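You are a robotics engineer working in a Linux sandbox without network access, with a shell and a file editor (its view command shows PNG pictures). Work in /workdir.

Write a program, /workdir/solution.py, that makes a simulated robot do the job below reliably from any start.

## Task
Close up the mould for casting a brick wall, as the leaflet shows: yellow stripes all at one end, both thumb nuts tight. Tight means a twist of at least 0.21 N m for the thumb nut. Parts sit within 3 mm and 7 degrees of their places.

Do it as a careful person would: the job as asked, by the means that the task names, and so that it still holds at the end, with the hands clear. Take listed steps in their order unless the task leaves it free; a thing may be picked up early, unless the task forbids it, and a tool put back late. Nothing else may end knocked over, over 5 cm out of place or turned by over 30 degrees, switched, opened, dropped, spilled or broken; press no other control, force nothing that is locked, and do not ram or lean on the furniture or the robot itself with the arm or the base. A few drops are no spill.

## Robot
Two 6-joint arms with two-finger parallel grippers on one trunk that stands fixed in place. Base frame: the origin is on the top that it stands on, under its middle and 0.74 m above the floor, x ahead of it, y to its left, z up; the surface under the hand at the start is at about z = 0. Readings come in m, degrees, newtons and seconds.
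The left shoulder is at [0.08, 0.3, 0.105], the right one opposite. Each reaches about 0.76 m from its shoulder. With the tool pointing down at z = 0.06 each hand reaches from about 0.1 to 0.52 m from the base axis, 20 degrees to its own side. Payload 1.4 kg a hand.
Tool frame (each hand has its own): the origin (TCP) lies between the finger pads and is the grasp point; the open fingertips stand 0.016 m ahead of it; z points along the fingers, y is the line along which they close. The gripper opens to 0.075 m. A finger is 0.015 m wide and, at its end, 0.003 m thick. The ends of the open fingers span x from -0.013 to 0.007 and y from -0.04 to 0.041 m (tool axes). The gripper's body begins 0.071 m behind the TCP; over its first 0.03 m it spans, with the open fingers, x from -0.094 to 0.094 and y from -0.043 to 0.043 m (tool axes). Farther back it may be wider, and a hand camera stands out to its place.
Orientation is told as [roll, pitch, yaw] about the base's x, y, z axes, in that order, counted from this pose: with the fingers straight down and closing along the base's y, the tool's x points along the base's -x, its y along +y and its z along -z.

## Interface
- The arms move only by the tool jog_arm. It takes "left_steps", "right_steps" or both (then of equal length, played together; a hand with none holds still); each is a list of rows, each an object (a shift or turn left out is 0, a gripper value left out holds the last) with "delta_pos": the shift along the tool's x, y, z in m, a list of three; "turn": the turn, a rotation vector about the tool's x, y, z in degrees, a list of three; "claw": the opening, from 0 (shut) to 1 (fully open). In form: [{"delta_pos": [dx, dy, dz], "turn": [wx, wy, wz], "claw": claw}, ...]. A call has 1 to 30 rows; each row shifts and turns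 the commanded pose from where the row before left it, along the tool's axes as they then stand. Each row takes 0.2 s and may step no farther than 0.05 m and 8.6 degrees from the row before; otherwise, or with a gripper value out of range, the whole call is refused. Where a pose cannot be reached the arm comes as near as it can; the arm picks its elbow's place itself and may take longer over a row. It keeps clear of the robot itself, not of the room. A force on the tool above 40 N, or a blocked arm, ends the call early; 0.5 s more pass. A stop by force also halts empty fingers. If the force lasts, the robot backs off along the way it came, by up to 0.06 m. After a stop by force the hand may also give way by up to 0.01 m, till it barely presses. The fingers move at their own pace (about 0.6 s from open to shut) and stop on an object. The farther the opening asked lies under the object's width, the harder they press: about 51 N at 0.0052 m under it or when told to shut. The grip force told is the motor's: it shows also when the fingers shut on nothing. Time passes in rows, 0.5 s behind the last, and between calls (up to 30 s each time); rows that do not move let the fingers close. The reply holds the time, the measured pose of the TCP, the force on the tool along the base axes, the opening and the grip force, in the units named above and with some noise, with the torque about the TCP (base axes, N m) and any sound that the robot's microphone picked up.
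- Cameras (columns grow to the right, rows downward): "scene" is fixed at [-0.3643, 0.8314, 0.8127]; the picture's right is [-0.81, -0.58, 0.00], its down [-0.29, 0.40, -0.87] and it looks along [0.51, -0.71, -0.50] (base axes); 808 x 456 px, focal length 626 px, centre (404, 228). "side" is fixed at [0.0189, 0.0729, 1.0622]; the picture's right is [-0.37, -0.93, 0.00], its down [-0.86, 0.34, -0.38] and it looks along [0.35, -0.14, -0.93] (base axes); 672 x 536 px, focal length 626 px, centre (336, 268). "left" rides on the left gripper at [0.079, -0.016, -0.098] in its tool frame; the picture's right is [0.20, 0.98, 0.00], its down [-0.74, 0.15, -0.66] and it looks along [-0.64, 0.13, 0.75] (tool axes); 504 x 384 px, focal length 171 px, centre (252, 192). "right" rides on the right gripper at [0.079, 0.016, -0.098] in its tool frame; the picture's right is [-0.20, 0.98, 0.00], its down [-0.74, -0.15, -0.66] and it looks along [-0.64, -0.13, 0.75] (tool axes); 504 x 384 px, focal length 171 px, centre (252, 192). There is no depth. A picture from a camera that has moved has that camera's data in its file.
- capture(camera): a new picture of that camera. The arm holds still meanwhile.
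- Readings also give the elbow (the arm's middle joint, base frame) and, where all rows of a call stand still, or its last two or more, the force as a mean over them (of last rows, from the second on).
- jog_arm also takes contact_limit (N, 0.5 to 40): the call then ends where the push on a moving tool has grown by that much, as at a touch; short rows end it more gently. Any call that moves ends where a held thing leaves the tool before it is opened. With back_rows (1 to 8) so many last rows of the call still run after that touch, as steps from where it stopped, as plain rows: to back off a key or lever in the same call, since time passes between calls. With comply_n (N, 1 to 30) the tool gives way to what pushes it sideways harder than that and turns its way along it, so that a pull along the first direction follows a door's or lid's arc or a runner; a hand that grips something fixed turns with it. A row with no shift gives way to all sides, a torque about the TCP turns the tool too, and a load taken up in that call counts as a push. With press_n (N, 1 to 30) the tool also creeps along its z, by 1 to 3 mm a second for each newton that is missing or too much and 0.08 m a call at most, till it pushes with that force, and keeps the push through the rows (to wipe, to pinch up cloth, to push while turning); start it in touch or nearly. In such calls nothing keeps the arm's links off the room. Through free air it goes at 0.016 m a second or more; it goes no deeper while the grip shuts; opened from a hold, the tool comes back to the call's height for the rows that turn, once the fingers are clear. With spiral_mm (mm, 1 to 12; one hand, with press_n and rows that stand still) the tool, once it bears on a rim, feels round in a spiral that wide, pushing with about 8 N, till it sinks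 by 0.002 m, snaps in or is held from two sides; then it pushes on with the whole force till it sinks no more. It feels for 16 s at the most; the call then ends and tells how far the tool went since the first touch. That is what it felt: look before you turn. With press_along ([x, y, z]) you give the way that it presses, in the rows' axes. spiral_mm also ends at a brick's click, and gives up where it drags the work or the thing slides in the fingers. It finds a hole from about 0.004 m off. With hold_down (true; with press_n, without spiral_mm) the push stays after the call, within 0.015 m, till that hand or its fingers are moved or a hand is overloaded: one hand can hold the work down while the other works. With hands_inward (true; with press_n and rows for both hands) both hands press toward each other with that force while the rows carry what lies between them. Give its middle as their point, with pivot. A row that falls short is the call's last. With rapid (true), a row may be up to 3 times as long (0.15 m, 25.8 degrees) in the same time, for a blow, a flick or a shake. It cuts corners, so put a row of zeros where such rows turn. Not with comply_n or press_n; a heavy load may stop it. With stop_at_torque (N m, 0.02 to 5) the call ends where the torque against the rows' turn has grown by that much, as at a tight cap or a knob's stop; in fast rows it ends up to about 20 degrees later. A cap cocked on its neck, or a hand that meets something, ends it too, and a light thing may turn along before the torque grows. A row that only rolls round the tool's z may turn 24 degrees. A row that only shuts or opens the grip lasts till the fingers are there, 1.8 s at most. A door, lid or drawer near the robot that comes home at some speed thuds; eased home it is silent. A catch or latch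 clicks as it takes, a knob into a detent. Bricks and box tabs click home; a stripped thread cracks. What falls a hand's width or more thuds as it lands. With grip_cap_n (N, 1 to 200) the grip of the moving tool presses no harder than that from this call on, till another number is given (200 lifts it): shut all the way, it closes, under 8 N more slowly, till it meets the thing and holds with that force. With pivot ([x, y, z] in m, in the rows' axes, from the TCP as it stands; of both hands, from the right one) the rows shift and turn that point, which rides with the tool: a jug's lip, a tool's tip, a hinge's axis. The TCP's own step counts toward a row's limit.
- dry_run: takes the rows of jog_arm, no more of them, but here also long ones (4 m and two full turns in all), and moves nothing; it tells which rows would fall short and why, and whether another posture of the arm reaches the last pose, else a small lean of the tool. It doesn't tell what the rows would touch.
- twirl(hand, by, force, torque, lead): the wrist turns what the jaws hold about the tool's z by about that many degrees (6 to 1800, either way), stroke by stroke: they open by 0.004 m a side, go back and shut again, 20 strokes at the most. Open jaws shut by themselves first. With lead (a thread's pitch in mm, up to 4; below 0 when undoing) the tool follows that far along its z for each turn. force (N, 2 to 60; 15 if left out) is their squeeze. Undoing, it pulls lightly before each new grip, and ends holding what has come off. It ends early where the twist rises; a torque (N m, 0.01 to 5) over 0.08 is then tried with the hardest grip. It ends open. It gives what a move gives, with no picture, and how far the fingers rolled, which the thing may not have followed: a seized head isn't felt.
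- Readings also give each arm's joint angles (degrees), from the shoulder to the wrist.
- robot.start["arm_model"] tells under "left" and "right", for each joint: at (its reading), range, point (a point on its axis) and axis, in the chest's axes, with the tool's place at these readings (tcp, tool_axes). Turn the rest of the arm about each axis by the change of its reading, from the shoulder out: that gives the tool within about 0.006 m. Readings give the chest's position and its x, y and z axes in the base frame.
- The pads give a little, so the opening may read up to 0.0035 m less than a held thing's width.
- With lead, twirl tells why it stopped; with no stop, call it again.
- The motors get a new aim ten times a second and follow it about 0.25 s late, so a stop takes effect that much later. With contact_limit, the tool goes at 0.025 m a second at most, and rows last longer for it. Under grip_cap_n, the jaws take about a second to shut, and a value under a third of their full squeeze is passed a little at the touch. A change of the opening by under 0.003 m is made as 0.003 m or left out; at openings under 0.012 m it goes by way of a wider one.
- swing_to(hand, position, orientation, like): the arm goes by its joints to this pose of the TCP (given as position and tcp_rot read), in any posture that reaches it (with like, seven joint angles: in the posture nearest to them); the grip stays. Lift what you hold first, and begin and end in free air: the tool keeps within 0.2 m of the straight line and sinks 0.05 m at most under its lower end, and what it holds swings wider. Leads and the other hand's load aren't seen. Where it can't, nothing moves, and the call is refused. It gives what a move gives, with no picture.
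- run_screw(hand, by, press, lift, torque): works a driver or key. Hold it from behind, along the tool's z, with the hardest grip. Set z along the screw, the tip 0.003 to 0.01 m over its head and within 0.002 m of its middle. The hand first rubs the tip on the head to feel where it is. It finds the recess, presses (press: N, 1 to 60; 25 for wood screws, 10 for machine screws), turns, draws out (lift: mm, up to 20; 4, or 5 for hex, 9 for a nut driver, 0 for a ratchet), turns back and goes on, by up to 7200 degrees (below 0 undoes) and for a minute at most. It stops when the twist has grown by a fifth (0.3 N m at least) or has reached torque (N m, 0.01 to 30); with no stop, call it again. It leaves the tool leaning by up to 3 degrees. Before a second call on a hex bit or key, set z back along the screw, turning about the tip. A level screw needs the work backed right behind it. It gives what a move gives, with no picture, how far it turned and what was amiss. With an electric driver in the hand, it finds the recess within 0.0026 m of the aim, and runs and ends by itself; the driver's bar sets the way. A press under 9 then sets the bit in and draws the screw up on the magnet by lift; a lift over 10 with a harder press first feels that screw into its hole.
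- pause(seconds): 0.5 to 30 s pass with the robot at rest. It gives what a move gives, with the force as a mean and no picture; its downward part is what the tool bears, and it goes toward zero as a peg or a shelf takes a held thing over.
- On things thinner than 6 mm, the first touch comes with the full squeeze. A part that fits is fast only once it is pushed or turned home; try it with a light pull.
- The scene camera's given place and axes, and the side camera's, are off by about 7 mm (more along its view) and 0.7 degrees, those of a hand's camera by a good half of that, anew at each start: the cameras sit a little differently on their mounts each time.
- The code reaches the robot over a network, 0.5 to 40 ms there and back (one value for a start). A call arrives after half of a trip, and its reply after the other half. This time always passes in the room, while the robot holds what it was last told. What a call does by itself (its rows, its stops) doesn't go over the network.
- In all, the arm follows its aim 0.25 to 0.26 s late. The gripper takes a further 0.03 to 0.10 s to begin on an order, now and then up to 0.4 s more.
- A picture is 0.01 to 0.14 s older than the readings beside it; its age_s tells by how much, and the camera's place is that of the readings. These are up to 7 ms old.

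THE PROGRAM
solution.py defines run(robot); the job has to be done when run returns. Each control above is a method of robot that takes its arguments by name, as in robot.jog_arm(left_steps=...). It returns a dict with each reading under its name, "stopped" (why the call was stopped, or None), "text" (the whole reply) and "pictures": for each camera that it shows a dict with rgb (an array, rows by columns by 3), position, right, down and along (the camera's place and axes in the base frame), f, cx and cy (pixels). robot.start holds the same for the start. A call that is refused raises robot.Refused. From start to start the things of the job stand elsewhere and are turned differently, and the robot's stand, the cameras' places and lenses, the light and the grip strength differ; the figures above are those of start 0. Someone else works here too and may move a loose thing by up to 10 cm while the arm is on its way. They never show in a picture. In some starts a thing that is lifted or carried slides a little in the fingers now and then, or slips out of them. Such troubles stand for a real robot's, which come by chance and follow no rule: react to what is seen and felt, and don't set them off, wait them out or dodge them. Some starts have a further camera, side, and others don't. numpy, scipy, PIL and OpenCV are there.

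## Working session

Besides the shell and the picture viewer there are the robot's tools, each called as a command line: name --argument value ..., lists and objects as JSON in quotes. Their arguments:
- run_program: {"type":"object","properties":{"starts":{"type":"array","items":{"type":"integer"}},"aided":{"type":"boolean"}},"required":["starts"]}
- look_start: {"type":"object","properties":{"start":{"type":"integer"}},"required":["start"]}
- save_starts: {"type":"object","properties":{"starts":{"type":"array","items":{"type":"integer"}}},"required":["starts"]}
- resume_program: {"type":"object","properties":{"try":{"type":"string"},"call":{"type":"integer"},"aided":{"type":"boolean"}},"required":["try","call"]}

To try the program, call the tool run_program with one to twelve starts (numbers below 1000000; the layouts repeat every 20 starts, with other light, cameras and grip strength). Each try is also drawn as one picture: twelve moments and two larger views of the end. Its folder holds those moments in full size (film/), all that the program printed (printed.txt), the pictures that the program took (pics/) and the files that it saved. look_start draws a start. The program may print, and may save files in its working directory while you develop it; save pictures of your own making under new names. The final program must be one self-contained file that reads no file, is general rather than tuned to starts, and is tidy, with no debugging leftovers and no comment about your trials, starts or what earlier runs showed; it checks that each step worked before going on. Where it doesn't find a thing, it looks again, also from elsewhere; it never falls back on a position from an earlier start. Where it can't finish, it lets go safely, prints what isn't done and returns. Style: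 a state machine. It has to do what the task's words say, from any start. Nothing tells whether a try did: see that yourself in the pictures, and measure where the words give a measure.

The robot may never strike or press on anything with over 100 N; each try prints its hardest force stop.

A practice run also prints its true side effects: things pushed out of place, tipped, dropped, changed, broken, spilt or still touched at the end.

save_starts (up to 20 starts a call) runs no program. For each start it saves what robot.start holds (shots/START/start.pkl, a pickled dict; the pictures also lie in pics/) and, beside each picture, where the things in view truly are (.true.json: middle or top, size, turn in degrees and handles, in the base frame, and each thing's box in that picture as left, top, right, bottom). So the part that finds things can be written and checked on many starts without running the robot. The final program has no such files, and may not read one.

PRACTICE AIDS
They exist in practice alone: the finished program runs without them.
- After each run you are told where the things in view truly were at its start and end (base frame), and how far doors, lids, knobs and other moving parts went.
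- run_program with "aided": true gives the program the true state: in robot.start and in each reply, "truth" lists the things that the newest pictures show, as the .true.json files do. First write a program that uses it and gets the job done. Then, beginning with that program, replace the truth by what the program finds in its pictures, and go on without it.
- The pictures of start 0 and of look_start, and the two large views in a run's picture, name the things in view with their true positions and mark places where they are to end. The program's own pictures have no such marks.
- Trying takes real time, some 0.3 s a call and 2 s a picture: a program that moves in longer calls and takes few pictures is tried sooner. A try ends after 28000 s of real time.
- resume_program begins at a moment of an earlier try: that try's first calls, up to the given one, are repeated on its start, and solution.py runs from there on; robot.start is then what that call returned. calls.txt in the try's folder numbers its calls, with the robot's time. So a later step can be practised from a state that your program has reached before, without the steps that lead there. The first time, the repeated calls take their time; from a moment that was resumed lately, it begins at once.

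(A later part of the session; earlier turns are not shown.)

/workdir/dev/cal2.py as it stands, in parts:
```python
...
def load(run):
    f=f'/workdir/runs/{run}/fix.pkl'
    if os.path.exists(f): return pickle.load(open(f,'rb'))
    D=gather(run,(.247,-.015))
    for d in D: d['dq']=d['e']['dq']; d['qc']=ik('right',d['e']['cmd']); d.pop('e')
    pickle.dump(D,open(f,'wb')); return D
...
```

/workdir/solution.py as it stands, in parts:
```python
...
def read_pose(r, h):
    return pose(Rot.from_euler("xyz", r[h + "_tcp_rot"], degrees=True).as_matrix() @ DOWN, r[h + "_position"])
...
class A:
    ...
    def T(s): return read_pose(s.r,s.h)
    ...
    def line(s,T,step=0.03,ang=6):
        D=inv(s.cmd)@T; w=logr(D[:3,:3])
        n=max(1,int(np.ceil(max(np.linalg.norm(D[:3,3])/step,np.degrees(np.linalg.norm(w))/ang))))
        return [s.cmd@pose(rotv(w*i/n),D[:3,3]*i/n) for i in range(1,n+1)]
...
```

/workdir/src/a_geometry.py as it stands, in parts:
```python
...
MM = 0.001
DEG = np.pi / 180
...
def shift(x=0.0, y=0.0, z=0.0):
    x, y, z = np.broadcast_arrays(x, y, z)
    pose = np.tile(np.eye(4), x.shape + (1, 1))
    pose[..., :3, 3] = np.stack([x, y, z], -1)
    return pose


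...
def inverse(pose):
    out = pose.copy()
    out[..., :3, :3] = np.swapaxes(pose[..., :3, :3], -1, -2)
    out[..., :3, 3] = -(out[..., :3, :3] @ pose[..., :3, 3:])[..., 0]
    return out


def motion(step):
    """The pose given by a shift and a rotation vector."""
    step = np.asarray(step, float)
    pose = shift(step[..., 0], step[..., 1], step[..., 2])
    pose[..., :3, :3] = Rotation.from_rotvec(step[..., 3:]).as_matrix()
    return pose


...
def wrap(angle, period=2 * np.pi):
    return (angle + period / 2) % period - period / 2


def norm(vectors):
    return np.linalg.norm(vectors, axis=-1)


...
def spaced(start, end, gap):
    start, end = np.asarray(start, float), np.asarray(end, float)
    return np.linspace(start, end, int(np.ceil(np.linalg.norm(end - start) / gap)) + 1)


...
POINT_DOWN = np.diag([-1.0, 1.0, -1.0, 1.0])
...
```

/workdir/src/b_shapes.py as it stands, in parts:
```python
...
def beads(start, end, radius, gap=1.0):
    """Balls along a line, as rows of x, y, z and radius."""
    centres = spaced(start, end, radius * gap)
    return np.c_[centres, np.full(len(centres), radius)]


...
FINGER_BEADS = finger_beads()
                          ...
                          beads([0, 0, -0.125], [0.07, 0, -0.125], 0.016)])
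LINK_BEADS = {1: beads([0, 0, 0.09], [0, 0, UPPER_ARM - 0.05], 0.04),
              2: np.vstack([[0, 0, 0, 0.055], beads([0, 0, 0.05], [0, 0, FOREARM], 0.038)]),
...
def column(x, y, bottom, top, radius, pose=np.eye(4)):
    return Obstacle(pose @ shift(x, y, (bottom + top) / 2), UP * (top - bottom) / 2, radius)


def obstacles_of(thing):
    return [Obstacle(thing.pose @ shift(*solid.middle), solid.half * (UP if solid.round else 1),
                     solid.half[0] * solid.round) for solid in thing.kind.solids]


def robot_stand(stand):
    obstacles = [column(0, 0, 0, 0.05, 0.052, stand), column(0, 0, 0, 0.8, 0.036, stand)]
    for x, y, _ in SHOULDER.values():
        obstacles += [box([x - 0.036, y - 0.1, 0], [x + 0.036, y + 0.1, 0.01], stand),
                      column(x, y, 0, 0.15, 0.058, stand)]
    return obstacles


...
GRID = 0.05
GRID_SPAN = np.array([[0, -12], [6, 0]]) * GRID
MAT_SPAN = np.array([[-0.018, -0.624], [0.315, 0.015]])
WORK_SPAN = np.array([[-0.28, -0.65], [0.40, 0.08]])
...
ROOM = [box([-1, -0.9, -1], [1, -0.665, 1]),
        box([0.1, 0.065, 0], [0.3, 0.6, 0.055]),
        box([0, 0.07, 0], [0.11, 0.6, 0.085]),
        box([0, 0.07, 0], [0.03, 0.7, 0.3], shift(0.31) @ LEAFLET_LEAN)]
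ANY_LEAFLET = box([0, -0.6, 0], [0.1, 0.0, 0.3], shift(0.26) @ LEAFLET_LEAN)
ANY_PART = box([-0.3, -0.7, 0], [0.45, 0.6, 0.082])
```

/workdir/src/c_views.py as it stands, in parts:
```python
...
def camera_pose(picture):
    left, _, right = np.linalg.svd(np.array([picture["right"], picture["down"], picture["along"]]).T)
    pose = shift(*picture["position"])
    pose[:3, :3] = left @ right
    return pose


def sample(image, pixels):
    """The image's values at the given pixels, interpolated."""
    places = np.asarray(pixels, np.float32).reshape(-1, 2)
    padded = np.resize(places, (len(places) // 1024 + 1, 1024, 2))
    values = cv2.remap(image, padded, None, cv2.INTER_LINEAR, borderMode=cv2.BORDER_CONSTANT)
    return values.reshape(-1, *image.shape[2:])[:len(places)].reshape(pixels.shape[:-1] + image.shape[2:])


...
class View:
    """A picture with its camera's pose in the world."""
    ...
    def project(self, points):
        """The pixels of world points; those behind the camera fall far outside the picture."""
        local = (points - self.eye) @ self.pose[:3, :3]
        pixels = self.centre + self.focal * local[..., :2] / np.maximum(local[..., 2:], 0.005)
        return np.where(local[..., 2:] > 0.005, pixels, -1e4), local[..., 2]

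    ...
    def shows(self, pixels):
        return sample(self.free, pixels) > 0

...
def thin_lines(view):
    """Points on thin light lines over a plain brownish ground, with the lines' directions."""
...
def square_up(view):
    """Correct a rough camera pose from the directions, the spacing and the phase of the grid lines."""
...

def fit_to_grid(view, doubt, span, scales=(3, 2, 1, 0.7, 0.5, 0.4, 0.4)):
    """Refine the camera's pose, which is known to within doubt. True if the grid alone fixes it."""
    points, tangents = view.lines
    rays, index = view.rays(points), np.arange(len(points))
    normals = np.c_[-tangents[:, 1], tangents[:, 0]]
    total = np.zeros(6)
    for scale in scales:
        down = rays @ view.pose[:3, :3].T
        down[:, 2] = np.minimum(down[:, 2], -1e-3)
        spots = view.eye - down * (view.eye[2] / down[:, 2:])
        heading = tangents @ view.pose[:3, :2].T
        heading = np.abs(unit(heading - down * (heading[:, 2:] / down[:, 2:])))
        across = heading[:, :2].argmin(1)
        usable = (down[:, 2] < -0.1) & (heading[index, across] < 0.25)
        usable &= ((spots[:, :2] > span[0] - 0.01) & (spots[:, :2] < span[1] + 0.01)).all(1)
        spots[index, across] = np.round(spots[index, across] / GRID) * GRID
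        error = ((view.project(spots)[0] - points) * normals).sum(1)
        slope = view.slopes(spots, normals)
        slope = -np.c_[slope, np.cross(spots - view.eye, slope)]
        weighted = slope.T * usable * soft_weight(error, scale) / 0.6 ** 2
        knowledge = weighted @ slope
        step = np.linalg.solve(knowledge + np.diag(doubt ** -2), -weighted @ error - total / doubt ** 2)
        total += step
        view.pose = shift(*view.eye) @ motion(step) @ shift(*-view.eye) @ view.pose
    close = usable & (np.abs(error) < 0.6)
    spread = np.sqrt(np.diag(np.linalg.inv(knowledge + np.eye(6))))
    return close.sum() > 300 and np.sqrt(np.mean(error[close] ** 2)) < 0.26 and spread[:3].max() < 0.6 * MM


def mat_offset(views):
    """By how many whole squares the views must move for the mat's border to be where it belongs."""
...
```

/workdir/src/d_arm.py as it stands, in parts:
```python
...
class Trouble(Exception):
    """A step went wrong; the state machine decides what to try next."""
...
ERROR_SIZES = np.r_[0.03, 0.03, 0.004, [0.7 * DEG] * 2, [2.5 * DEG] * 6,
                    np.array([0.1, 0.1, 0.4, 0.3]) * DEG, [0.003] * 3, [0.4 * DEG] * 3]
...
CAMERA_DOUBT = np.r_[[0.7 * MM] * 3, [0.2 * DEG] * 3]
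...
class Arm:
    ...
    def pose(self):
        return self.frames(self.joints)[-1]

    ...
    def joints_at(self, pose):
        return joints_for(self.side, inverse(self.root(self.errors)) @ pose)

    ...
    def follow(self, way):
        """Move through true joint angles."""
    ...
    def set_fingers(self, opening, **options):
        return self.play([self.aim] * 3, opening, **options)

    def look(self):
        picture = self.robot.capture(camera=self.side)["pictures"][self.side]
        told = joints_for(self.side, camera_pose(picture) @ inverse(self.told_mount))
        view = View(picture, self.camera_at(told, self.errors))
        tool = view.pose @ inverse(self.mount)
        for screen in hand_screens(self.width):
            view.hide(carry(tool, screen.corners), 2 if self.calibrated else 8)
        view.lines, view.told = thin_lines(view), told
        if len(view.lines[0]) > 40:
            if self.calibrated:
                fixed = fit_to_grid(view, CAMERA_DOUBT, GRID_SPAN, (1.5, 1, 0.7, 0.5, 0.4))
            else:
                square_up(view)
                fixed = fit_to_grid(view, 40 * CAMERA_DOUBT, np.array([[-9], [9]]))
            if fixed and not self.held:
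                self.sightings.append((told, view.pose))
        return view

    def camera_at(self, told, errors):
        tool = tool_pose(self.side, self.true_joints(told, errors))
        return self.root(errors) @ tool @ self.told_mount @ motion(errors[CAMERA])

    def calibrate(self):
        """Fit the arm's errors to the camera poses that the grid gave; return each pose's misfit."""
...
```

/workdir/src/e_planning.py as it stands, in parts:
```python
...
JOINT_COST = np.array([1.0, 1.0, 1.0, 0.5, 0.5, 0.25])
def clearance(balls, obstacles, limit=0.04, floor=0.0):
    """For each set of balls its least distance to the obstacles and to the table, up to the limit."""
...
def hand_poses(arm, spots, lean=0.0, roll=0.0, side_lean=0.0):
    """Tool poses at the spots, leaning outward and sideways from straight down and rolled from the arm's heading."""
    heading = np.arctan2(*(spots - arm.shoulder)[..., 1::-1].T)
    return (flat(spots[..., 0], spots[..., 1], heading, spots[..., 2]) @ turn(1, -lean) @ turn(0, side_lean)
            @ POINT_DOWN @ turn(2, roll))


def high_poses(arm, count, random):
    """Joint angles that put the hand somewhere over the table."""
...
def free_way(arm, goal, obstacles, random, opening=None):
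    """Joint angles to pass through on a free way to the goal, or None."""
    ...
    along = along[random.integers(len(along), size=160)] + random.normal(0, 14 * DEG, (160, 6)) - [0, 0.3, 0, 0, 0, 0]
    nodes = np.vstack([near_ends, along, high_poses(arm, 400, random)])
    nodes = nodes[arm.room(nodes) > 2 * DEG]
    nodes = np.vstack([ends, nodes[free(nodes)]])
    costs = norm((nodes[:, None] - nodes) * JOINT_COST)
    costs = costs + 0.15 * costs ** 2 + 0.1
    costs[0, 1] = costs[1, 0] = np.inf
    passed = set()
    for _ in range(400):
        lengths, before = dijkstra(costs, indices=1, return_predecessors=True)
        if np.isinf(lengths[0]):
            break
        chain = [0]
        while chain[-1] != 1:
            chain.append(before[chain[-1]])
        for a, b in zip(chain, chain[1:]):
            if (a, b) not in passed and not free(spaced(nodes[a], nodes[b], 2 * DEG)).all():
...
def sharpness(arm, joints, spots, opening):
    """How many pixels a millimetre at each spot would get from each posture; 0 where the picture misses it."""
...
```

```bash
cd /workdir; cat > src/h_workplace.py <<'E'
from e_planning import *


# ---------------------------------------------------------------------------
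# The workplace: both arms, what is known to lie where, and looking round.
# ---------------------------------------------------------------------------

# Close to the shoulder, where nothing stands in the way: heading, lean, roll and side lean in degrees.
FIRST_LOOKS = ((0, 25, 0, 0), (-8, 30, 35, 0), (10, 15, -25, 10), (25, 30, -45, 0), (35, 20, 10, -10), (15, 38, 0, 0))


def table_spots(gap):
    x, y = (spaced(low, high, gap) for low, high in WORK_SPAN.T)
    return np.stack(np.broadcast_arrays(x[:, None], y, 0), -1)


class Workplace:
    def __init__(self, robot):
        self.left, self.right = self.arms = Arm(robot, "left"), Arm(robot, "right")
        self.random = np.random.default_rng(0)
        self.things = []
        self.views = []
        self.unknown = [ANY_PART, ANY_LEAFLET]

    def other(self, arm):
        return self.left if arm is self.right else self.right

    def obstacles(self, arm, ignore=()):
        other = self.other(arm)
        doubt = 0.005 if other.calibrated else 0.03
        balls = other.beads(other.joints, other.width)[2 * len(FINGER_BEADS):]
        tip = other.pose[:3, 3]
        found = [column(x, y, z - r - doubt, z + r + doubt, r + doubt) for x, y, z, r in [*balls[::2], [*tip, 0.05]]]
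        found += [obstacle for thing in self.things if thing not in ignore for obstacle in obstacles_of(thing)]
        return ROOM + self.unknown + robot_stand(self.right.stand) + found

    def travel(self, arm, goal):
        """Move the arm to these joint angles by a free way; False if there is none."""
        way = free_way(arm, goal, self.obstacles(arm), self.random)
        if way is not None:
            arm.follow(way)
        return way is not None

    def look(self, arm):
        view = arm.look()
        self.views.append(view)
        return view

    def near_shoulder(self, arm, heading, out, height, *angles):
        spot = arm.shoulder * [1, 1, 0] + [out * np.cos(heading), out * np.sin(heading), height]
        return arm.joints_at(hand_poses(arm, spot, *angles))

    def rest_joints(self, arm):
        return self.near_shoulder(arm, (15 if arm is self.left else 0) * DEG, 0.17, 0.17)

    def find_mat(self):
        """Draw both hands in, then find where the robot stands by the mat."""
        arm = self.right
        for each in self.arms:
            each.follow([each.joints, self.rest_joints(each)])
            each.set_fingers(0.015)
        for heading, *angles in np.array(FIRST_LOOKS) * DEG:
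            arm.follow([arm.joints, self.near_shoulder(arm, heading, 0.26, 0.17, *angles)])
            self.look(arm)
            if arm.sightings:
                arm.calibrate()
        if len(arm.sightings) < 3:
            raise Trouble("the work mat was not found")
        self.settle(arm)
        self.move_stand(mat_offset(self.views))

    def settle(self, arm):
        """Calibrate the arm and bring its earlier pictures into line."""
        arm.calibrate()
        if arm is self.right:
            for each in self.arms:
                each.stand = shift(*arm.errors[:2]) @ each.stand
            arm.errors[:2] = 0
        arm.errors[:2] = wrap(arm.errors[:2], GRID)
        for view in self.views:
            if view.arm is arm:
                view.pose = arm.camera_at(view.told, arm.errors)
                if len(view.lines[0]) > 40:
                    fit_to_grid(view, 2 * CAMERA_DOUBT, GRID_SPAN if arm.calibrated else ANY_SPAN)

    def move_stand(self, offset):
        for arm in self.arms:
            arm.stand = shift(*offset) @ arm.stand
        for view in self.views:
            view.pose = shift(*offset) @ view.pose

    def survey(self, arm, count):
        """Look over the table from the postures that show most of what has been seen least."""
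        spots = table_spots(0.025).reshape(-1, 3)
        seen = np.zeros(len(spots))
        for view in self.views:
            seen += view.shows(view.project(spots)[0]) * (view.focal * MM / norm(spots - view.eye)) ** 2 / 2
        postures = high_poses(arm, 5000, self.random)
        room = clearance(arm.beads(postures, arm.width), self.obstacles(arm))
        postures, room = postures[room > 0.018], room[room > 0.018]
        shown = np.minimum(sharpness(arm, postures, spots, arm.width), 0.8) ** 2
        on_mat = ((spots[:, :2] > MAT_SPAN[0]) & (spots[:, :2] < MAT_SPAN[1])).all(1)
        for number in range(count):
            gain = (1 - np.exp(-2 * shown)) @ (np.exp(-2 * seen) + on_mat * (0.03 if number > 4 else 0.3))
            gain = gain / (1 + 0.25 * norm((postures - arm.joints) * JOINT_COST))
            gain *= room > (0.018 if len(arm.sightings) > 3 else 0.035)
            for best in np.argsort(-gain)[:5]:
                if gain[best] > 0 and self.travel(arm, postures[best]):
                    self.look(arm)
                    seen += shown[best]
                    room[norm(postures - postures[best]) < 30 * DEG] = 0
                    break
            if arm.sightings:
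                arm.calibrate()
        if len(arm.sightings) >= 6:
            arm.calibrated = True
            self.settle(arm)
E
python3 - <<'E'
s=open('/workdir/src/d_arm.py').read()
s=s.replace("np.array([[-9], [9]])","ANY_SPAN").replace("view.lines, view.told = thin_lines(view), told","view.lines, view.arm, view.told = thin_lines(view), self, told")
open('/workdir/src/d_arm.py','w').write(s)
s=open('/workdir/src/b_shapes.py').read()
s=s.replace("MAT_SPAN = ","ANY_SPAN = np.array([[-9, -9], [9, 9]])\nMAT_SPAN = ",1)
open('/workdir/src/b_shapes.py','w').write(s)
E
cat > build.py <<'E'
import sys,glob,re
parts=[]
for f in sorted(glob.glob('/workdir/src/[a-z]_*.py')):
    parts.append(re.sub(r'^from [a-z]_\w+ import \*\n','',open(f).read(),flags=re.M).strip('\n'))
for f in sys.argv[1:]:
    parts.append(open(f'/workdir/dev/{f}.py').read())
open('/workdir/solution.py','w').write('\n\n\n'.join(parts)+'\n')
E
cat > dev/wrap.py <<'E'
import pickle, time, traceback
class Spy:
    def __init__(s, robot):
        s.robot=robot; s.start=robot.start; s.Refused=robot.Refused; s.truths=[]; s.n=0; s.t=0; s.last=None
        if 'truth' in robot.start: s.truths.append((0,robot.start['truth']))
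    def __getattr__(s,name):
        f=getattr(s.robot,name)
        def call(**k):
            r=f(**k); s.n+=1; s.t=r.get('time_s',s.t)
            if r.get('truth') and name=='capture': s.truths.append((s.n,r['truth'])); s.last=r['truth']
            if r.get('stopped'): print('   [stop]',s.n,name,r['stopped'])
            if name!='capture':
                for w in ('sound','Sound'):
                    if w in r and r[w]: print('   [sound]',s.n,r[w])
            return r
        return call
def dump(w,spy,name='state.pkl',views=None):
    pickle.dump(dict(views=[dict(rgb=v.rgb,f=v.focal,pose=v.pose,free=np.packbits(v.free),side=v.arm.side,told=v.told,**getattr(v,'note',{})) for v in (views or w.views)],
        arms={a.side:dict(stand=a.stand,errors=a.errors,sightings=a.sightings,mount=a.told_mount) for a in w.arms},truths=spy.truths,
        things=[(t.kind.name,t.pose) for t in w.things]),open(name,'wb'))
np.set_printoptions(suppress=True,linewidth=200,precision=2)
E
cat > dev/x_survey.py <<'E'
def run(robot):
    robot=Spy(robot); w=Workplace(robot); t0=time.time()
    try:
        w.find_mat(); print('stand',w.right.stand[:2,3]*1000,len(w.right.sightings),robot.t)
        w.survey(w.right,13); w.travel(w.right,w.rest_joints(w.right))
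        w.survey(w.left,12); w.travel(w.left,w.rest_joints(w.left))
        for a in w.arms:
            print(a.side,len(a.sightings),a.calibrate(),'\n',a.errors/ERROR_SIZES)
        print('stand',w.right.stand[:2,3]*1000,'left foot',w.left.errors[:3]*1000,mat_offset(w.views),robot.t,time.time()-t0)
    except Exception: traceback.print_exc(); print(traceback.format_exc())
    dump(w,robot)
E
python3 build.py wrap x_survey; python3 -c "import solution"
```

```text
(no output)
```

run_program --starts '[100,103]' --aided true

```text
start 100: the program ran to its end; ended at 24 s after 17 calls; force stops 0; side effects: none; picture: runs/008_start100/film.png
truly, at the start (base frame, m): mould clamp base middle [0.221, -0.166, 0.04], turned -172.0 degrees; lower mould half middle [0.247, 0.151, 0.009], turned -120.0 degrees; window core middle [0.396, 0.139, 0.013], turned -176.0 degrees; door core middle [0.264, -0.048, 0.013], turned -133.0 degrees; window core middle [0.365, 0.082, 0.013], turned -101.0 degrees; round vent core middle [0.547, 0.179, 0.013], turned 13.0 degrees; upper mould half middle [0.455, 0.105, 0.008], turned -90.0 degrees; plywood clamp plate middle [0.43, -0.122, 0.015], turned -89.0 degrees; pressure collar middle [0.263, -0.349, 0.005], turned -142.0 degrees; pressure collar middle [0.539, -0.392, 0.005], turned 144.0 degrees; pouring cup middle [0.152, -0.409, 0.018], turned -14.0 degrees; air riser middle [0.37, -0.181, 0.019], turned 123.0 degrees; air riser middle [0.391, -0.333, 0.019], turned 36.0 degrees; thumb nut middle [0.315, -0.379, 0.008], turned -31.0 degrees; thumb nut middle [0.318, -0.433, 0.008], turned -73.0 degrees; slate roof middle [0.43, 0.335, 0.026], turned -90.0 degrees
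truly, at the end (base frame, m): mould clamp base middle [0.221, -0.166, 0.04], turned -172.0 degrees; lower mould half middle [0.247, 0.151, 0.009], turned -120.0 degrees; window core middle [0.396, 0.139, 0.013], turned -176.0 degrees; door core middle [0.264, -0.048, 0.013], turned -133.0 degrees; window core middle [0.365, 0.082, 0.013], turned -101.0 degrees; round vent core middle [0.547, 0.179, 0.013], turned 13.0 degrees; upper mould half middle [0.455, 0.105, 0.008], turned -90.0 degrees; plywood clamp plate middle [0.43, -0.122, 0.015], turned -89.0 degrees; pressure collar middle [0.263, -0.349, 0.005], turned -142.0 degrees; pressure collar middle [0.539, -0.392, 0.005], turned 144.0 degrees; pouring cup middle [0.152, -0.409, 0.018], turned -14.0 degrees; air riser middle [0.37, -0.181, 0.019], turned 123.0 degrees; air riser middle [0.391, -0.333, 0.019], turned 36.0 degrees; thumb nut middle [0.315, -0.379, 0.008], turned -31.0 degrees; thumb nut middle [0.318, -0.433, 0.008], turned -73.0 degrees; grooved timber post middle [0.26, 0.325, 0.041], turned -90.0 degrees
stand [-219.72 -184.6 ] 6 20.6
Traceback (most recent call last):
  File "solution.py", line 1018, in run
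    print(a.side,len(a.sightings),a.calibrate(),'\n',a.errors/ERROR_SIZES)
                                  ~~~~~~~~~~~^^
  File "solution.py", line 759, in calibrate
    told, seen = map(np.array, zip(*self.sightings))
    ^^^^^^^^^^
ValueError: not enough values to unpack (expected 2, got 0)
Traceback (most recent call last):
  File "solution.py", line 1018, in run
    print(a.side,len(a.sightings),a.calibrate(),'\n',a.errors/ERROR_SIZES)
                                  ~~~~~~~~~~~^^
  File "solution.py", line 759, in calibrate
    told, seen = map(np.array, zip(*self.sightings))
    ^^^^^^^^^^
ValueError: not enough values to unpack (expected 2, got 0)

start 103: the program ran to its end; ended at 25 s after 17 calls; force stops 0; side effects: none; picture: runs/008_start103/film.png
truly, at the start (base frame, m): mould clamp base middle [0.25, -0.323, 0.04], turned -89.0 degrees; lower mould half middle [0.136, -0.14, 0.009], turned 169.0 degrees; window core middle [0.174, -0.35, 0.013], turned -56.0 degrees; door core middle [0.319, -0.285, 0.013], turned 174.0 degrees; window core middle [0.382, -0.199, 0.013], turned 99.0 degrees; round vent core middle [0.449, -0.41, 0.013], turned 112.0 degrees; upper mould half middle [0.338, -0.089, 0.008], turned -135.0 degrees; plywood clamp plate middle [0.38, -0.375, 0.015], turned -90.0 degrees; pressure collar middle [0.443, -0.233, 0.005], turned 173.0 degrees; pressure collar middle [0.126, -0.452, 0.005], turned 169.0 degrees; pouring cup middle [0.445, -0.616, 0.018], turned 148.0 degrees; air riser middle [0.176, -0.532, 0.019], turned 163.0 degrees; air riser middle [0.393, -0.695, 0.019], turned 111.0 degrees; thumb nut middle [0.301, -0.519, 0.008], turned -51.0 degrees; thumb nut middle [0.253,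 -0.599, 0.008], turned 71.0 degrees; brick chimney middle [0.425, 0.322, 0.021], turned -90.0 degrees
truly, at the end (base frame, m): mould clamp base middle [0.25, -0.323, 0.04], turned -89.0 degrees; lower mould half middle [0.136, -0.14, 0.009], turned 169.0 degrees; window core middle [0.174, -0.35, 0.013], turned -56.0 degrees; door core middle [0.319, -0.285, 0.013], turned 174.0 degrees; window core middle [0.382, -0.199, 0.013], turned 99.0 degrees; round vent core middle [0.449, -0.41, 0.013], turned 112.0 degrees; upper mould half middle [0.338, -0.089, 0.008], turned -135.0 degrees; plywood clamp plate middle [0.38, -0.375, 0.015], turned -90.0 degrees; pressure collar middle [0.443, -0.233, 0.005], turned 173.0 degrees; pressure collar middle [0.126, -0.452, 0.005], turned 169.0 degrees; pouring cup middle [0.445, -0.616, 0.018], turned 148.0 degrees; air riser middle [0.176, -0.532, 0.019], turned 163.0 degrees; air riser middle [0.393, -0.695, 0.019], turned 111.0 degrees; thumb nut middle [0.301, -0.519, 0.008], turned -51.0 degrees; thumb nut middle [0.253, -0.599, 0.008], turned 71.0 degrees; goods shed base middle [0.296, 0.3, 0.01], turned -90.0 degrees
stand [-187.41   62.6 ] 4 21.7
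Traceback (most recent call last):
  File "solution.py", line 1018, in run
    print(a.side,len(a.sightings),a.calibrate(),'\n',a.errors/ERROR_SIZES)
                                  ~~~~~~~~~~~^^
  File "solution.py", line 759, in calibrate
    told, seen = map(np.array, zip(*self.sightings))
    ^^^^^^^^^^
ValueError: not enough values to unpack (expected 2, got 0)
Traceback (most recent call last):
  File "solution.py", line 1018, in run
    print(a.side,len(a.sightings),a.calibrate(),'\n',a.errors/ERROR_SIZES)
                                  ~~~~~~~~~~~^^
  File "solution.py", line 759, in calibrate
    told, seen = map(np.array, zip(*self.sightings))
    ^^^^^^^^^^
ValueError: not enough values to unpack (expected 2, got 0)
```

```bash
cd /workdir; sed -i 's/LINK_BEADS = {1: beads(\[0, 0, 0.09\]/LINK_BEADS = {1: beads([0, 0, 0.14]/; s/column(x, y, 0, 0.15, 0.058, stand)/column(x, y, 0, 0.14, 0.058, stand)/' src/b_shapes.py
cat > dev/mock.py <<'E'
import pickle,numpy as np,sys
sys.path.insert(0,'/workdir')
import solution as S
from solution import *
class Mock:
    class Refused(Exception): pass
    def __init__(s,n):
        s.start=pickle.load(open(f'/workdir/shots/{n%20}/start.pkl','rb')); s.r=dict(s.start); s.t=0
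        s.T={h:read_pose(s.start,h) for h in('left','right')}; s.M={h:inverse(s.T[h])@camera_pose(s.start['pictures'][h]) for h in s.T}
    def jog_arm(s,**k):
        for h in s.T:
            for r in k.get(h+'_steps',[]):
                assert norm(np.array(r['delta_pos']))<=.05 and (norm(np.array(r['turn']))<=8.6 or norm(np.array(r['turn'][:2]))<1e-3),r
                s.T[h]=s.T[h]@motion(np.r_[r['delta_pos'],np.radians(r['turn'])]); s.r[h+'_grip_width']=r['claw']*.075; s.t+=.2
            s.r[h+'_position']=s.T[h][:3,3]; s.r[h+'_tcp_rot']=Rotation.from_matrix((s.T[h]@POINT_DOWN)[:3,:3]).as_euler('xyz',degrees=True)
        s.t+=.5; s.r['time_s']=s.t; return dict(s.r)
    def capture(s,camera):
        C=s.T[camera]@s.M[camera]; p=dict(s.start['pictures'][camera]); p.update(rgb=p['rgb']*0,position=C[:3,3],right=C[:3,0],down=C[:3,1],along=C[:3,2])
        return dict(pictures={camera:p},stopped=None)
if __name__=='__main__':
    import time
    for n,o in((0,(0,0)),(2,(0,-.3)),(13,(-.1,-.1))):
        r=Mock(n); w=Workplace(r); w.move_stand([-.235-o[0],-.185-o[1],0])
        for a in w.arms: a.follow([a.joints,w.rest_joints(a)]); a.set_fingers(.015); a.sightings=[0]*4; a.calibrate=lambda:0
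        for a in w.arms[::-1]:
            t=time.time(); k=len(w.views); w.survey(a,13); print(n,a.side,time.time()-t,r.t,w.travel(a,w.rest_joints(a)))
            if n==0:
                for v in w.views[k:]: print(v.eye,np.degrees(v.told).round())
E
python3 build.py wrap x_survey; python3 dev/mock.py
```

```text
0 right 0.7610852718353271 41.90000000000005 True
[ 0.   -0.27  0.31] [ 21.  -4. 102.  76.  64.  75.]
[ 0.1  -0.31  0.24] [12.  1. 98. 80. 93. 96.]
[-0.02 -0.37  0.23] [ 17.   6. 100.  79.  86.  21.]
[ 0.08 -0.16  0.29] [33. 17. 77. 83. 75. 99.]
[-0.05 -0.12  0.29] [50. 15. 85. 69. 67. 81.]
[ 0.02 -0.54  0.23] [ 21. -15. 119.  81.  96. -84.]
[-0.19 -0.41  0.24] [ 24. -32. 132.  81.  57.  16.]
[ 0.01 -0.42  0.21] [ 12. -10. 107.  51.  75.  -4.]
[ 0.08 -0.49  0.21] [-10.   9.  92.  56.  63.  -2.]
[-0.03 -0.14  0.19] [ 72.  41.  49.  70.  86. -25.]
[-0.13 -0.21  0.21] [71. 20. 80. 71. 91. 14.]
[ 0.1  -0.26  0.23] [25. 27. 65. 71. 87. 37.]
[ 0.1  -0.33  0.24] [27. 24. 62. 68. 86. -3.]
0 left 1.1215243339538574 83.30000000000054 True
[ 0.02 -0.03  0.21] [-30.  13.  87.  67. 100.  -2.]
[0.02 0.   0.25] [-58.   4. 101.  79.  78.  54.]
[ 0.02 -0.15  0.33] [-80.  -1.  94.  68.  68.  98.]
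[ 0.   -0.16  0.22] [-79.  14.  94.  57.  74.  64.]
[ 0.01 -0.25  0.2 ] [-50.  36.  59.  64.  92. -40.]
[-0.24 -0.29  0.24] [-81.  11.  94.  58.  98. -97.]
[-0.26 -0.33  0.28] [-83.  25.  69.  63. 102. -85.]
[-0.14 -0.17  0.3 ] [-55.   5.  93.  81. 112. -64.]
[0.17 0.11 0.22] [-19.  13.  85.  70.  99.  82.]
[ 0.17 -0.11  0.25] [-19.  44.  38.  71. 116. -32.]
[ 0.07 -0.2   0.18] [-55.  35.  58.  54. 102.  22.]
[-0.08 -0.34  0.23] [-61.  21.  92.  33. 107. -92.]
[-0.2  -0.09  0.24] [-57. -22. 127.  60. 110. -66.]
2 right 0.7346346378326416 47.10000000000011 True
2 left 0.9864342212677002 89.1000000000006 True
13 right 0.6773576736450195 42.90000000000005 True
13 left 68.42209720611572 87.30000000000058 True
```

```bash
cd /workdir; cat > dev/m2.py <<'E'
from mock import *
import time
fw=S.free_way
def f(arm,goal,obs,*a,**k):
    t=time.time(); r=fw(arm,goal,obs,*a,**k)
    b=arm.beads(np.array([arm.joints,goal]),arm.width)
    print(arm.side,None if r is None else len(r),'%.2f'%(time.time()-t),clearance(b,obs),np.degrees(goal).round(),np.argmin([clearance(b[0],[o]) for o in obs])); return r
S.free_way=f
n,o=13,(-.1,-.1)
r=Mock(n); w=Workplace(r); w.move_stand([-.235-o[0],-.185-o[1],0])
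for a in w.arms: a.follow([a.joints,w.rest_joints(a)]); a.set_fingers(.015); a.sightings=[0]*4; a.calibrate=lambda:0
for a in w.arms[::-1]:
    w.survey(a,13 if a is w.right else 4); w.travel(a,w.rest_joints(a))
E
cd dev; python3 m2.py | tail -12
```

```text
right 2 0.01 [0.03 0.04] [ 18.   4.  99.  66. 111. -14.] 4
right 2 0.01 [0.04 0.04] [-24.   0. 102.  76. 112.  33.] 0
right 2 0.01 [0.04 0.02] [-74. -31. 128.  71.  97.   2.] 4
right 2 0.01 [0.02 0.04] [33. 18. 77. 83. 75. 99.] 4
right 2 0.01 [0.04 0.04] [12.  2. 98. 80. 93. 96.] 0
right 2 0.01 [0.04 0.04] [50. 15. 85. 69. 67. 81.] 0
right 2 0.01 [0.04 0.04] [  0. -12. 105.  87.  90.   0.] 0
left 2 0.02 [0.04 0.04] [-58.   0.  97.  72.  89.  78.] 0
left 2 0.01 [0.04 0.04] [-66.  17.  83.  83.  85.  43.] 0
left 2 0.01 [0.04 0.02] [-84.  23.  77.  62.  78.  84.] 0
left 3 0.09 [0.02 0.04] [-57.  24.  81.  57. 110. -86.] 7
left 2 0.01 [0.04 0.04] [ 15. -12. 105.  87.  90.  -0.] 4
```

run_program --starts '[100,102,113]' --aided true

```text
start 100: the program ran to its end; ended at 107 s after 68 calls; force stops 0; side effects: none; picture: runs/009_start100/film.png
truly, at the start (base frame, m): mould clamp base middle [0.221, -0.166, 0.04], turned -172.0 degrees; lower mould half middle [0.247, 0.151, 0.009], turned -120.0 degrees; window core middle [0.396, 0.139, 0.013], turned -176.0 degrees; door core middle [0.264, -0.048, 0.013], turned -133.0 degrees; window core middle [0.365, 0.082, 0.013], turned -101.0 degrees; round vent core middle [0.547, 0.179, 0.013], turned 13.0 degrees; upper mould half middle [0.455, 0.105, 0.008], turned -90.0 degrees; plywood clamp plate middle [0.43, -0.122, 0.015], turned -89.0 degrees; pressure collar middle [0.263, -0.349, 0.005], turned -142.0 degrees; pressure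 collar middle [0.539, -0.392, 0.005], turned 144.0 degrees; pouring cup middle [0.152, -0.409, 0.018], turned -14.0 degrees; air riser middle [0.37, -0.181, 0.019], turned 123.0 degrees; air riser middle [0.391, -0.333, 0.019], turned 36.0 degrees; thumb nut middle [0.315, -0.379, 0.008], turned -31.0 degrees; thumb nut middle [0.318, -0.433, 0.008], turned -73.0 degrees; slate roof middle [0.43, 0.335, 0.026], turned -90.0 degrees
truly, at the end (base frame, m): mould clamp base middle [0.221, -0.166, 0.04], turned -172.0 degrees; lower mould half middle [0.247, 0.151, 0.009], turned -120.0 degrees; window core middle [0.396, 0.139, 0.013], turned -176.0 degrees; door core middle [0.264, -0.048, 0.013], turned -133.0 degrees; window core middle [0.365, 0.082, 0.013], turned -101.0 degrees; round vent core middle [0.547, 0.179, 0.013], turned 13.0 degrees; upper mould half middle [0.455, 0.105, 0.008], turned -90.0 degrees; plywood clamp plate middle [0.43, -0.122, 0.015], turned -89.0 degrees; pressure collar middle [0.263, -0.349, 0.005], turned -142.0 degrees; pressure collar middle [0.539, -0.392, 0.005], turned 144.0 degrees; pouring cup middle [0.152, -0.409, 0.018], turned -14.0 degrees; air riser middle [0.37, -0.181, 0.019], turned 123.0 degrees; air riser middle [0.391, -0.333, 0.019], turned 36.0 degrees; thumb nut middle [0.315, -0.379, 0.008], turned -31.0 degrees; thumb nut middle [0.318, -0.433, 0.008], turned -73.0 degrees; grooved timber post middle [0.26, 0.373, 0.041], turned -90.0 degrees
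stand [-220.51 -184.1 ] 6 20.6
left 10 [0.49 0.82 0.39 0.73 0.38 0.92 6.53 0.5  0.41 0.66] 
 [-0.37  0.18 -0.37  0.45 -1.52 -0.15 -0.06  0.22  0.04 -0.14 -2.42  0.11 -0.18 -0.04 -0.02 -1.32  0.08  2.25 -0.02 -1.04 -0.95]
right 16 [0.45 0.43 0.61 0.43 0.44 0.45 0.63 0.54 0.68 1.72 0.61 0.72 0.41 0.28 0.93 0.29] 
 [ 0.    0.   -0.91  0.19 -1.25  0.25  0.11  0.17  1.37  0.56 -0.29  0.12 -0.26 -0.22 -0.06  1.34  1.14  2.68 -0.04  0.79  0.19]
stand [-219.15 -183.68] left foot [-11.12   5.55  -1.47] [0. 0. 0.] 107.3 68.05048704147339

start 102: the program ran to its end; ended at 111 s after 68 calls; force stops 0; side effects: none; picture: runs/009_start102/film.png
truly, at the start (base frame, m): mould clamp base middle [0.231, -0.497, 0.04], turned 180.0 degrees; lower mould half middle [0.302, -0.369, 0.009], turned -179.0 degrees; window core middle [0.312, -0.312, 0.013], turned 130.0 degrees; door core middle [0.264, -0.291, 0.013], turned 134.0 degrees; window core middle [0.344, -0.111, 0.013], turned -40.0 degrees; round vent core middle [0.426, -0.258, 0.013], turned 43.0 degrees; upper mould half middle [0.438, -0.155, 0.008], turned -77.0 degrees; plywood clamp plate middle [0.43, -0.425, 0.015], turned -90.0 degrees; pressure collar middle [0.501, -0.388, 0.005], turned 127.0 degrees; pressure collar middle [0.51, -0.586, 0.005], turned -90.0 degrees; pouring cup middle [0.453, -0.682, 0.018], turned -33.0 degrees; air riser middle [0.1, -0.586, 0.019], turned -176.0 degrees; air riser middle [0.065, -0.556, 0.019], turned -179.0 degrees; thumb nut middle [0.287, -0.673, 0.008], turned -55.0 degrees; thumb nut middle [0.377, -0.703, 0.008], turned 78.0 degrees; brick chimney middle [0.475, 0.272, 0.021], turned -90.0 degrees
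truly, at the end (base frame, m): mould clamp base middle [0.231, -0.497, 0.04], turned 180.0 degrees; lower mould half middle [0.302, -0.369, 0.009], turned -179.0 degrees; window core middle [0.312, -0.312, 0.013], turned 130.0 degrees; door core middle [0.264, -0.291, 0.013], turned 134.0 degrees; window core middle [0.344, -0.111, 0.013], turned -40.0 degrees; round vent core middle [0.426, -0.258, 0.013], turned 43.0 degrees; upper mould half middle [0.438, -0.155, 0.008], turned -77.0 degrees; plywood clamp plate middle [0.43, -0.425, 0.015], turned -90.0 degrees; pressure collar middle [0.501, -0.388, 0.005], turned 127.0 degrees; pressure collar middle [0.51, -0.586, 0.005], turned -90.0 degrees; pouring cup middle [0.453, -0.682, 0.018], turned -33.0 degrees; air riser middle [0.1, -0.586, 0.019], turned -176.0 degrees; air riser middle [0.065, -0.556, 0.019], turned -179.0 degrees; thumb nut middle [0.287, -0.673, 0.008], turned -55.0 degrees; thumb nut middle [0.377, -0.703, 0.008], turned 78.0 degrees; window panel middle [0.353, 0.427, 0.035], turned -90.0 degrees
stand [-232.45  115.04] 6 20.8
left 8 [0.74 0.46 0.56 0.37 0.66 1.18 0.55 0.79] 
 [ 0.2   0.05  0.93  0.32 -1.21  0.02  0.37  0.28  0.43  0.22  1.81 -0.42 -0.27 -0.29  0.08 -0.8  -0.6  -1.26  0.41 -0.5   0.29]
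right 14 [0.43 0.42 0.46 0.5  0.43 0.36 0.52 0.87 0.77 0.57 0.39 0.3  0.96 0.23] 
 [ 0.   -0.   -0.3   0.05 -1.78  0.08  0.18  0.11  0.11  0.39  1.39  0.1   0.12 -0.07 -0.03 -0.88  0.84 -2.85  0.69 -0.47  0.19]
stand [-231.32  114.33] left foot [6.11 1.36 3.71] [0. 0. 0.] 111.2 67.69679284095764

start 113: the program ran to its end; ended at 120 s after 68 calls; force stops 0; side effects: none; picture: runs/009_start113/film.png
truly, at the start (base frame, m): mould clamp base middle [0.227, -0.233, 0.04], turned -92.0 degrees; lower mould half middle [0.208, 0.039, 0.009], turned -39.0 degrees; window core middle [0.331, 0.103, 0.013], turned 179.0 degrees; door core middle [0.036, -0.105, 0.013], turned -108.0 degrees; window core middle [0.012, -0.176, 0.013], turned 165.0 degrees; round vent core middle [0.398, -0.234, 0.013], turned -95.0 degrees; upper mould half middle [0.364, -0.019, 0.008], turned -79.0 degrees; plywood clamp plate middle [0.33, -0.225, 0.015], turned -90.0 degrees; pressure collar middle [0.097, -0.43, 0.005], turned 143.0 degrees; pressure collar middle [0.372, -0.407, 0.005], turned -53.0 degrees; pouring cup middle [0.18, -0.399, 0.018], turned 39.0 degrees; air riser middle [0.266, -0.541, 0.019], turned -43.0 degrees; air riser middle [0.39, -0.281, 0.019], turned -138.0 degrees; thumb nut middle [0.255, -0.41, 0.008], turned 116.0 degrees; thumb nut middle [0.152, -0.494, 0.008], turned 133.0 degrees; water butt middle [0.375, 0.366, 0.015], turned -90.0 degrees
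truly, at the end (base frame, m): mould clamp base middle [0.227, -0.233, 0.04], turned -92.0 degrees; lower mould half middle [0.208, 0.039, 0.009], turned -39.0 degrees; window core middle [0.331, 0.103, 0.013], turned 179.0 degrees; door core middle [0.036, -0.105, 0.013], turned -108.0 degrees; window core middle [0.012, -0.176, 0.013], turned 165.0 degrees; round vent core middle [0.398, -0.234, 0.013], turned -95.0 degrees; upper mould half middle [0.364, -0.019, 0.008], turned -79.0 degrees; plywood clamp plate middle [0.33, -0.225, 0.015], turned -90.0 degrees; pressure collar middle [0.097, -0.43, 0.005], turned 143.0 degrees; pressure collar middle [0.372, -0.407, 0.005], turned -53.0 degrees; pouring cup middle [0.18, -0.399, 0.018], turned 39.0 degrees; air riser middle [0.266, -0.541, 0.019], turned -43.0 degrees; air riser middle [0.39, -0.281, 0.019], turned -138.0 degrees; thumb nut middle [0.255, -0.41, 0.008], turned 116.0 degrees; thumb nut middle [0.152, -0.494, 0.008], turned 133.0 degrees; grooved timber post middle [0.21, 0.273, 0.041], turned -90.0 degrees
stand [-133.45  -81.12] 6 21.0
left 7 [0.44 0.58 1.11 0.47 0.65 0.92 9.84] 
 [-0.43 -0.16 -0.92  0.08 -1.49 -0.19  0.2  -0.26 -1.05 -1.03  0.45 -0.29 -0.03  0.16 -0.04 -0.02  0.5   0.57  0.24 -0.11 -0.01]
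right 13 [0.49 0.47 1.41 0.6  1.17 0.58 0.63 1.01 0.67 0.73 0.87 1.79 0.97] 
 [ 0.   -0.   -0.22 -0.34 -1.63  0.11  0.31  0.17 -0.24  0.12 -1.39 -0.35  0.01 -0.09  0.2  -1.58 -0.07  0.64 -0.26  0.14  0.44]
stand [-133.02  -83.01] left foot [-13.03  -4.92  -3.7 ] [0. 0. 0.] 120.5 86.22889804840088
```

```bash
cd /workdir; cat > dev/load.py <<'E'
import pickle,numpy as np,sys,glob,cv2,time,importlib,os
sys.path.insert(0,'/workdir/src'); sys.path.insert(0,'/workdir')
last=sorted(glob.glob('/workdir/src/[a-z]_*.py'))[-1]
exec(f"from {os.path.basename(last)[:-3]} import *")
np.set_printoptions(suppress=True,linewidth=200,precision=2)
def show(name,im): cv2.imwrite(f'/workdir/v/{name}.png',np.ascontiguousarray(im[...,::-1]))
def load(run,name='state.pkl'):
    d=pickle.load(open(glob.glob(f'/workdir/runs/{run}/{name}')[-1],'rb')); V=[]
    for e in d['views']:
        v=View(dict(rgb=e['rgb'],f=e['f'],cx=252.,cy=192.),e['pose']); v.free=np.unpackbits(e['free']).reshape(384,504); v.side=e['side']; v.told=e['told']; v.e=e; V.append(v)
    d['V']=V; return d
OFF={2:(0,-.3),3:(-.05,-.25),5:(0,-.2),6:(0,-.1),7:(-.05,0),9:(0,-.05),13:(-.1,-.1),15:(-.05,-.1),16:(-.1,0),19:(0,-.2)}
def origin(s): return np.r_[np.array(OFF.get(s%20,(0,0)))+[.235,.185],0]
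def mosaic(V,res=.0012,span=((-.3,-.68),(.42,.12)),z=0):
    (x0,y0),(x1,y1)=span
    X=np.stack(np.broadcast_arrays(np.arange(x1,x0,-res)[:,None],np.arange(y1,y0,-res),z),-1); acc=np.zeros(X.shape); W=np.zeros(X.shape[:2]); N=W*0
    for v in V:
        uv,d=v.project(X); r=norm(X-v.eye); s=v.shows(uv)*v.focal*MM/r*np.sqrt(v.eye[2]/r); w=s**10
        acc+=sample(v.rgb,uv)*w[...,None]; W+=w; N+=s>.4
    return (acc/np.maximum(W,1e-30)[...,None]).astype(np.uint8),N
def grid(ims,cols):
    h=max(i.shape[0] for i in ims); w=max(i.shape[1] for i in ims)
    ims=[np.pad(i,((0,h-i.shape[0]),(0,w-i.shape[1]),(0,0))) for i in ims]; ims+=[ims[0]*0]*(-len(ims)%cols)
    return np.vstack([np.hstack(ims[i:i+cols]) for i in range(0,len(ims),cols)])
E
cd dev; python3 - <<'E'
from load import *
A=[];B=[]
for s in(100,102,113):
    m,N=mosaic(load(f'009_start{s}')['V'],.0015); A.append(m); B.append(cv2.applyColorMap(np.uint8(np.minimum(N,8)*31),cv2.COLORMAP_VIRIDIS)[...,::-1])
show('a',grid(A+B,3))
E
```

```text
(no output)
```

View /workdir/v/a.png

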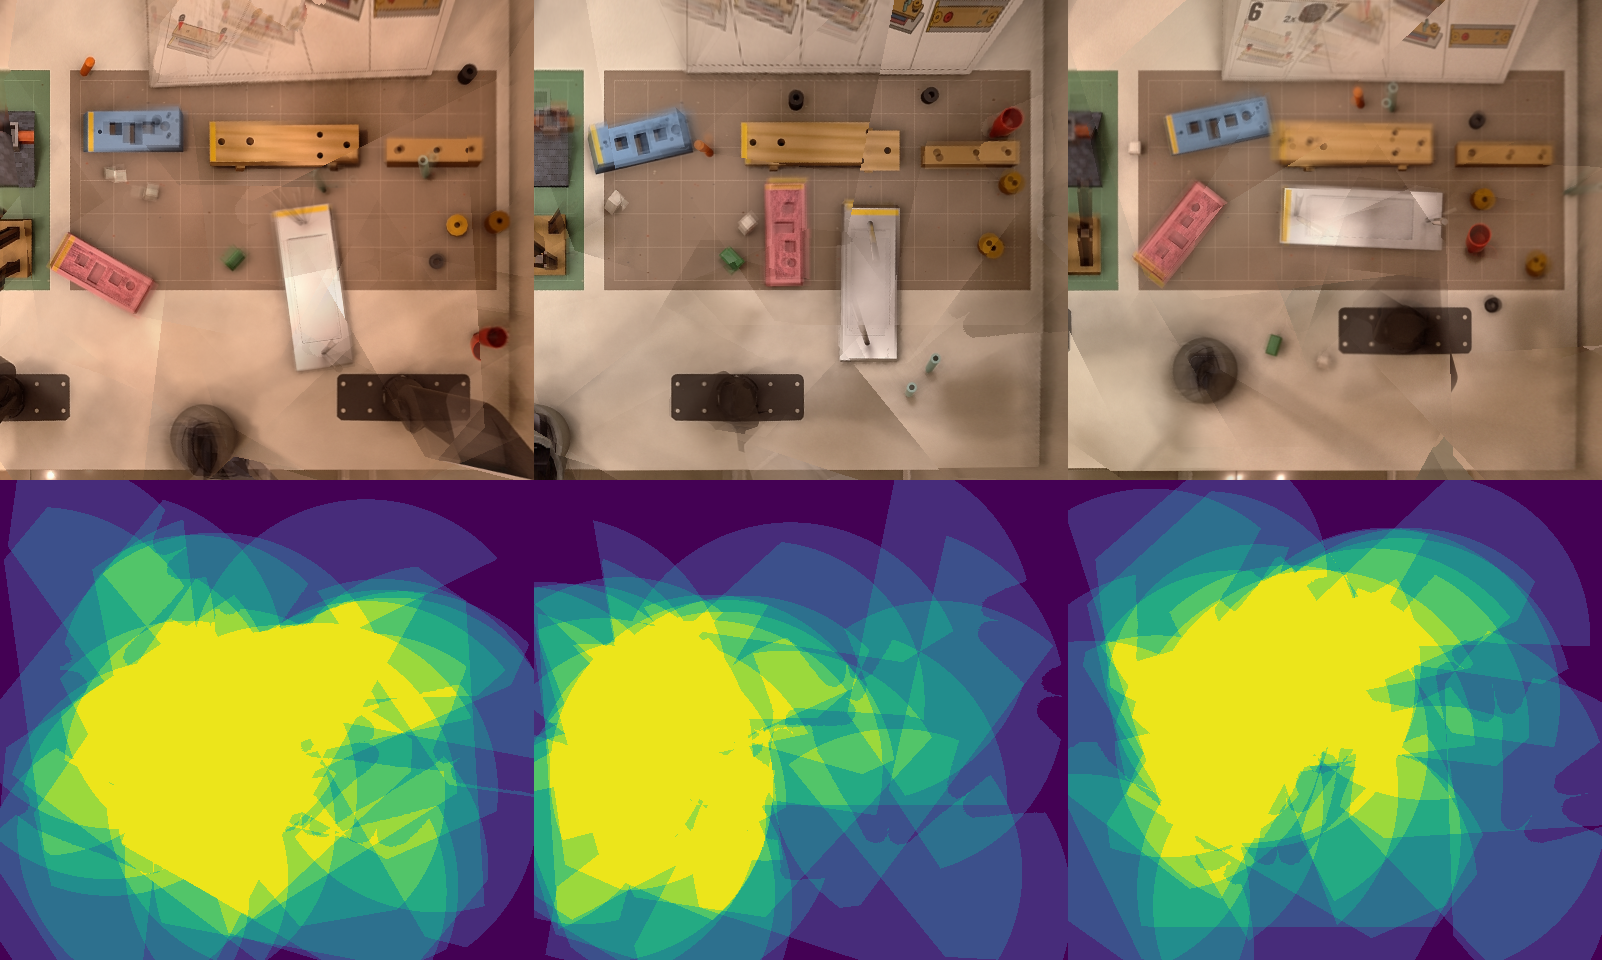

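```bash
cd /workdir; python3 - <<'E'
s=open('src/h_workplace.py').read()
a=s.index('        self.settle(arm)\n        self.move_stand'); b=s.index('    def survey(')
s=s[:a]+'''        self.settle(arm)
        self.left.stand = arm.stand

    def settle(self, arm):
        """Calibrate the arm and bring its pictures into line with the grid and the border of the mat."""
        arm.calibrate()
        views = [view for view in self.views if view.arm is arm]
        for view in views:
            view.pose = arm.camera_at(view.told, arm.errors)
        arm.stand = shift(*arm.errors[:2]) @ shift(*mat_offset(views)) @ arm.stand
        arm.errors[:2] = 0
        arm.sightings = []
        for view in views:
            arm.place(view)
        arm.calibrate()

'''+s[b:]
s=s.replace('''            if arm.sightings:
                arm.calibrate()
        if len(arm.sightings) >= 6:''','''            if arm.sightings:
                arm.calibrate()
        if len(arm.sightings) >= 5:''')
open('src/h_workplace.py','w').write(s)
s=open('src/d_arm.py').read()
a=s.index('        if len(view.lines[0]) > 40:'); b=s.index('    def camera_at')
s=s[:a]+'''        self.place(view)
        return view

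    def place(self, view):
        """Work out where the picture was taken, and remember it where the grid leaves no doubt."""
        view.pose = self.camera_at(view.told, self.errors)
        if len(view.lines[0]) < 40:
            return
        if self.calibrated:
            fixed = fit_to_grid(view, CAMERA_DOUBT, GRID_SPAN, (2, 1.5, 1, 0.7, 0.5, 0.4))
        else:
            square_up(view)
            fixed = fit_to_grid(view, 40 * CAMERA_DOUBT, ANY_SPAN, (3, 2, 1, 0.7, 0.5, 0.4, 0.4))
        if fixed and not self.held:
            self.sightings.append((view.told, view.pose))

'''+s[b:]
open('src/d_arm.py','w').write(s)
s=open('src/c_views.py').read()
s=s.replace("span, scales=(3, 2, 1, 0.7, 0.5, 0.4, 0.4)):","span, scales):")
open('src/c_views.py','w').write(s)
s=open('src/b_shapes.py').read()
s=s.replace("[[-0.018, -0.624], [0.315, 0.015]]","[[-0.015, -0.625], [0.315, 0.015]]")
open('src/b_shapes.py','w').write(s)
s=open('src/e_planning.py').read()
s=s.replace("for _ in range(400):","for _ in range(150):")
open('src/e_planning.py','w').write(s)
E
cat > dev/x_survey.py <<'E'
def run(robot):
    robot=Spy(robot); w=Workplace(robot); t0=time.time()
    try:
        w.find_mat()
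        w.survey(w.right,16); w.travel(w.right,w.rest_joints(w.right))
        w.survey(w.left,11); w.travel(w.left,w.rest_joints(w.left))
        print([(len(a.sightings),a.stand[:2,3]*1000) for a in w.arms],robot.t,round(time.time()-t0))
    except Exception: print(traceback.format_exc())
    dump(w,robot)
E
python3 build.py wrap x_survey; python3 -c "import solution"
```

```text
(no output)
```

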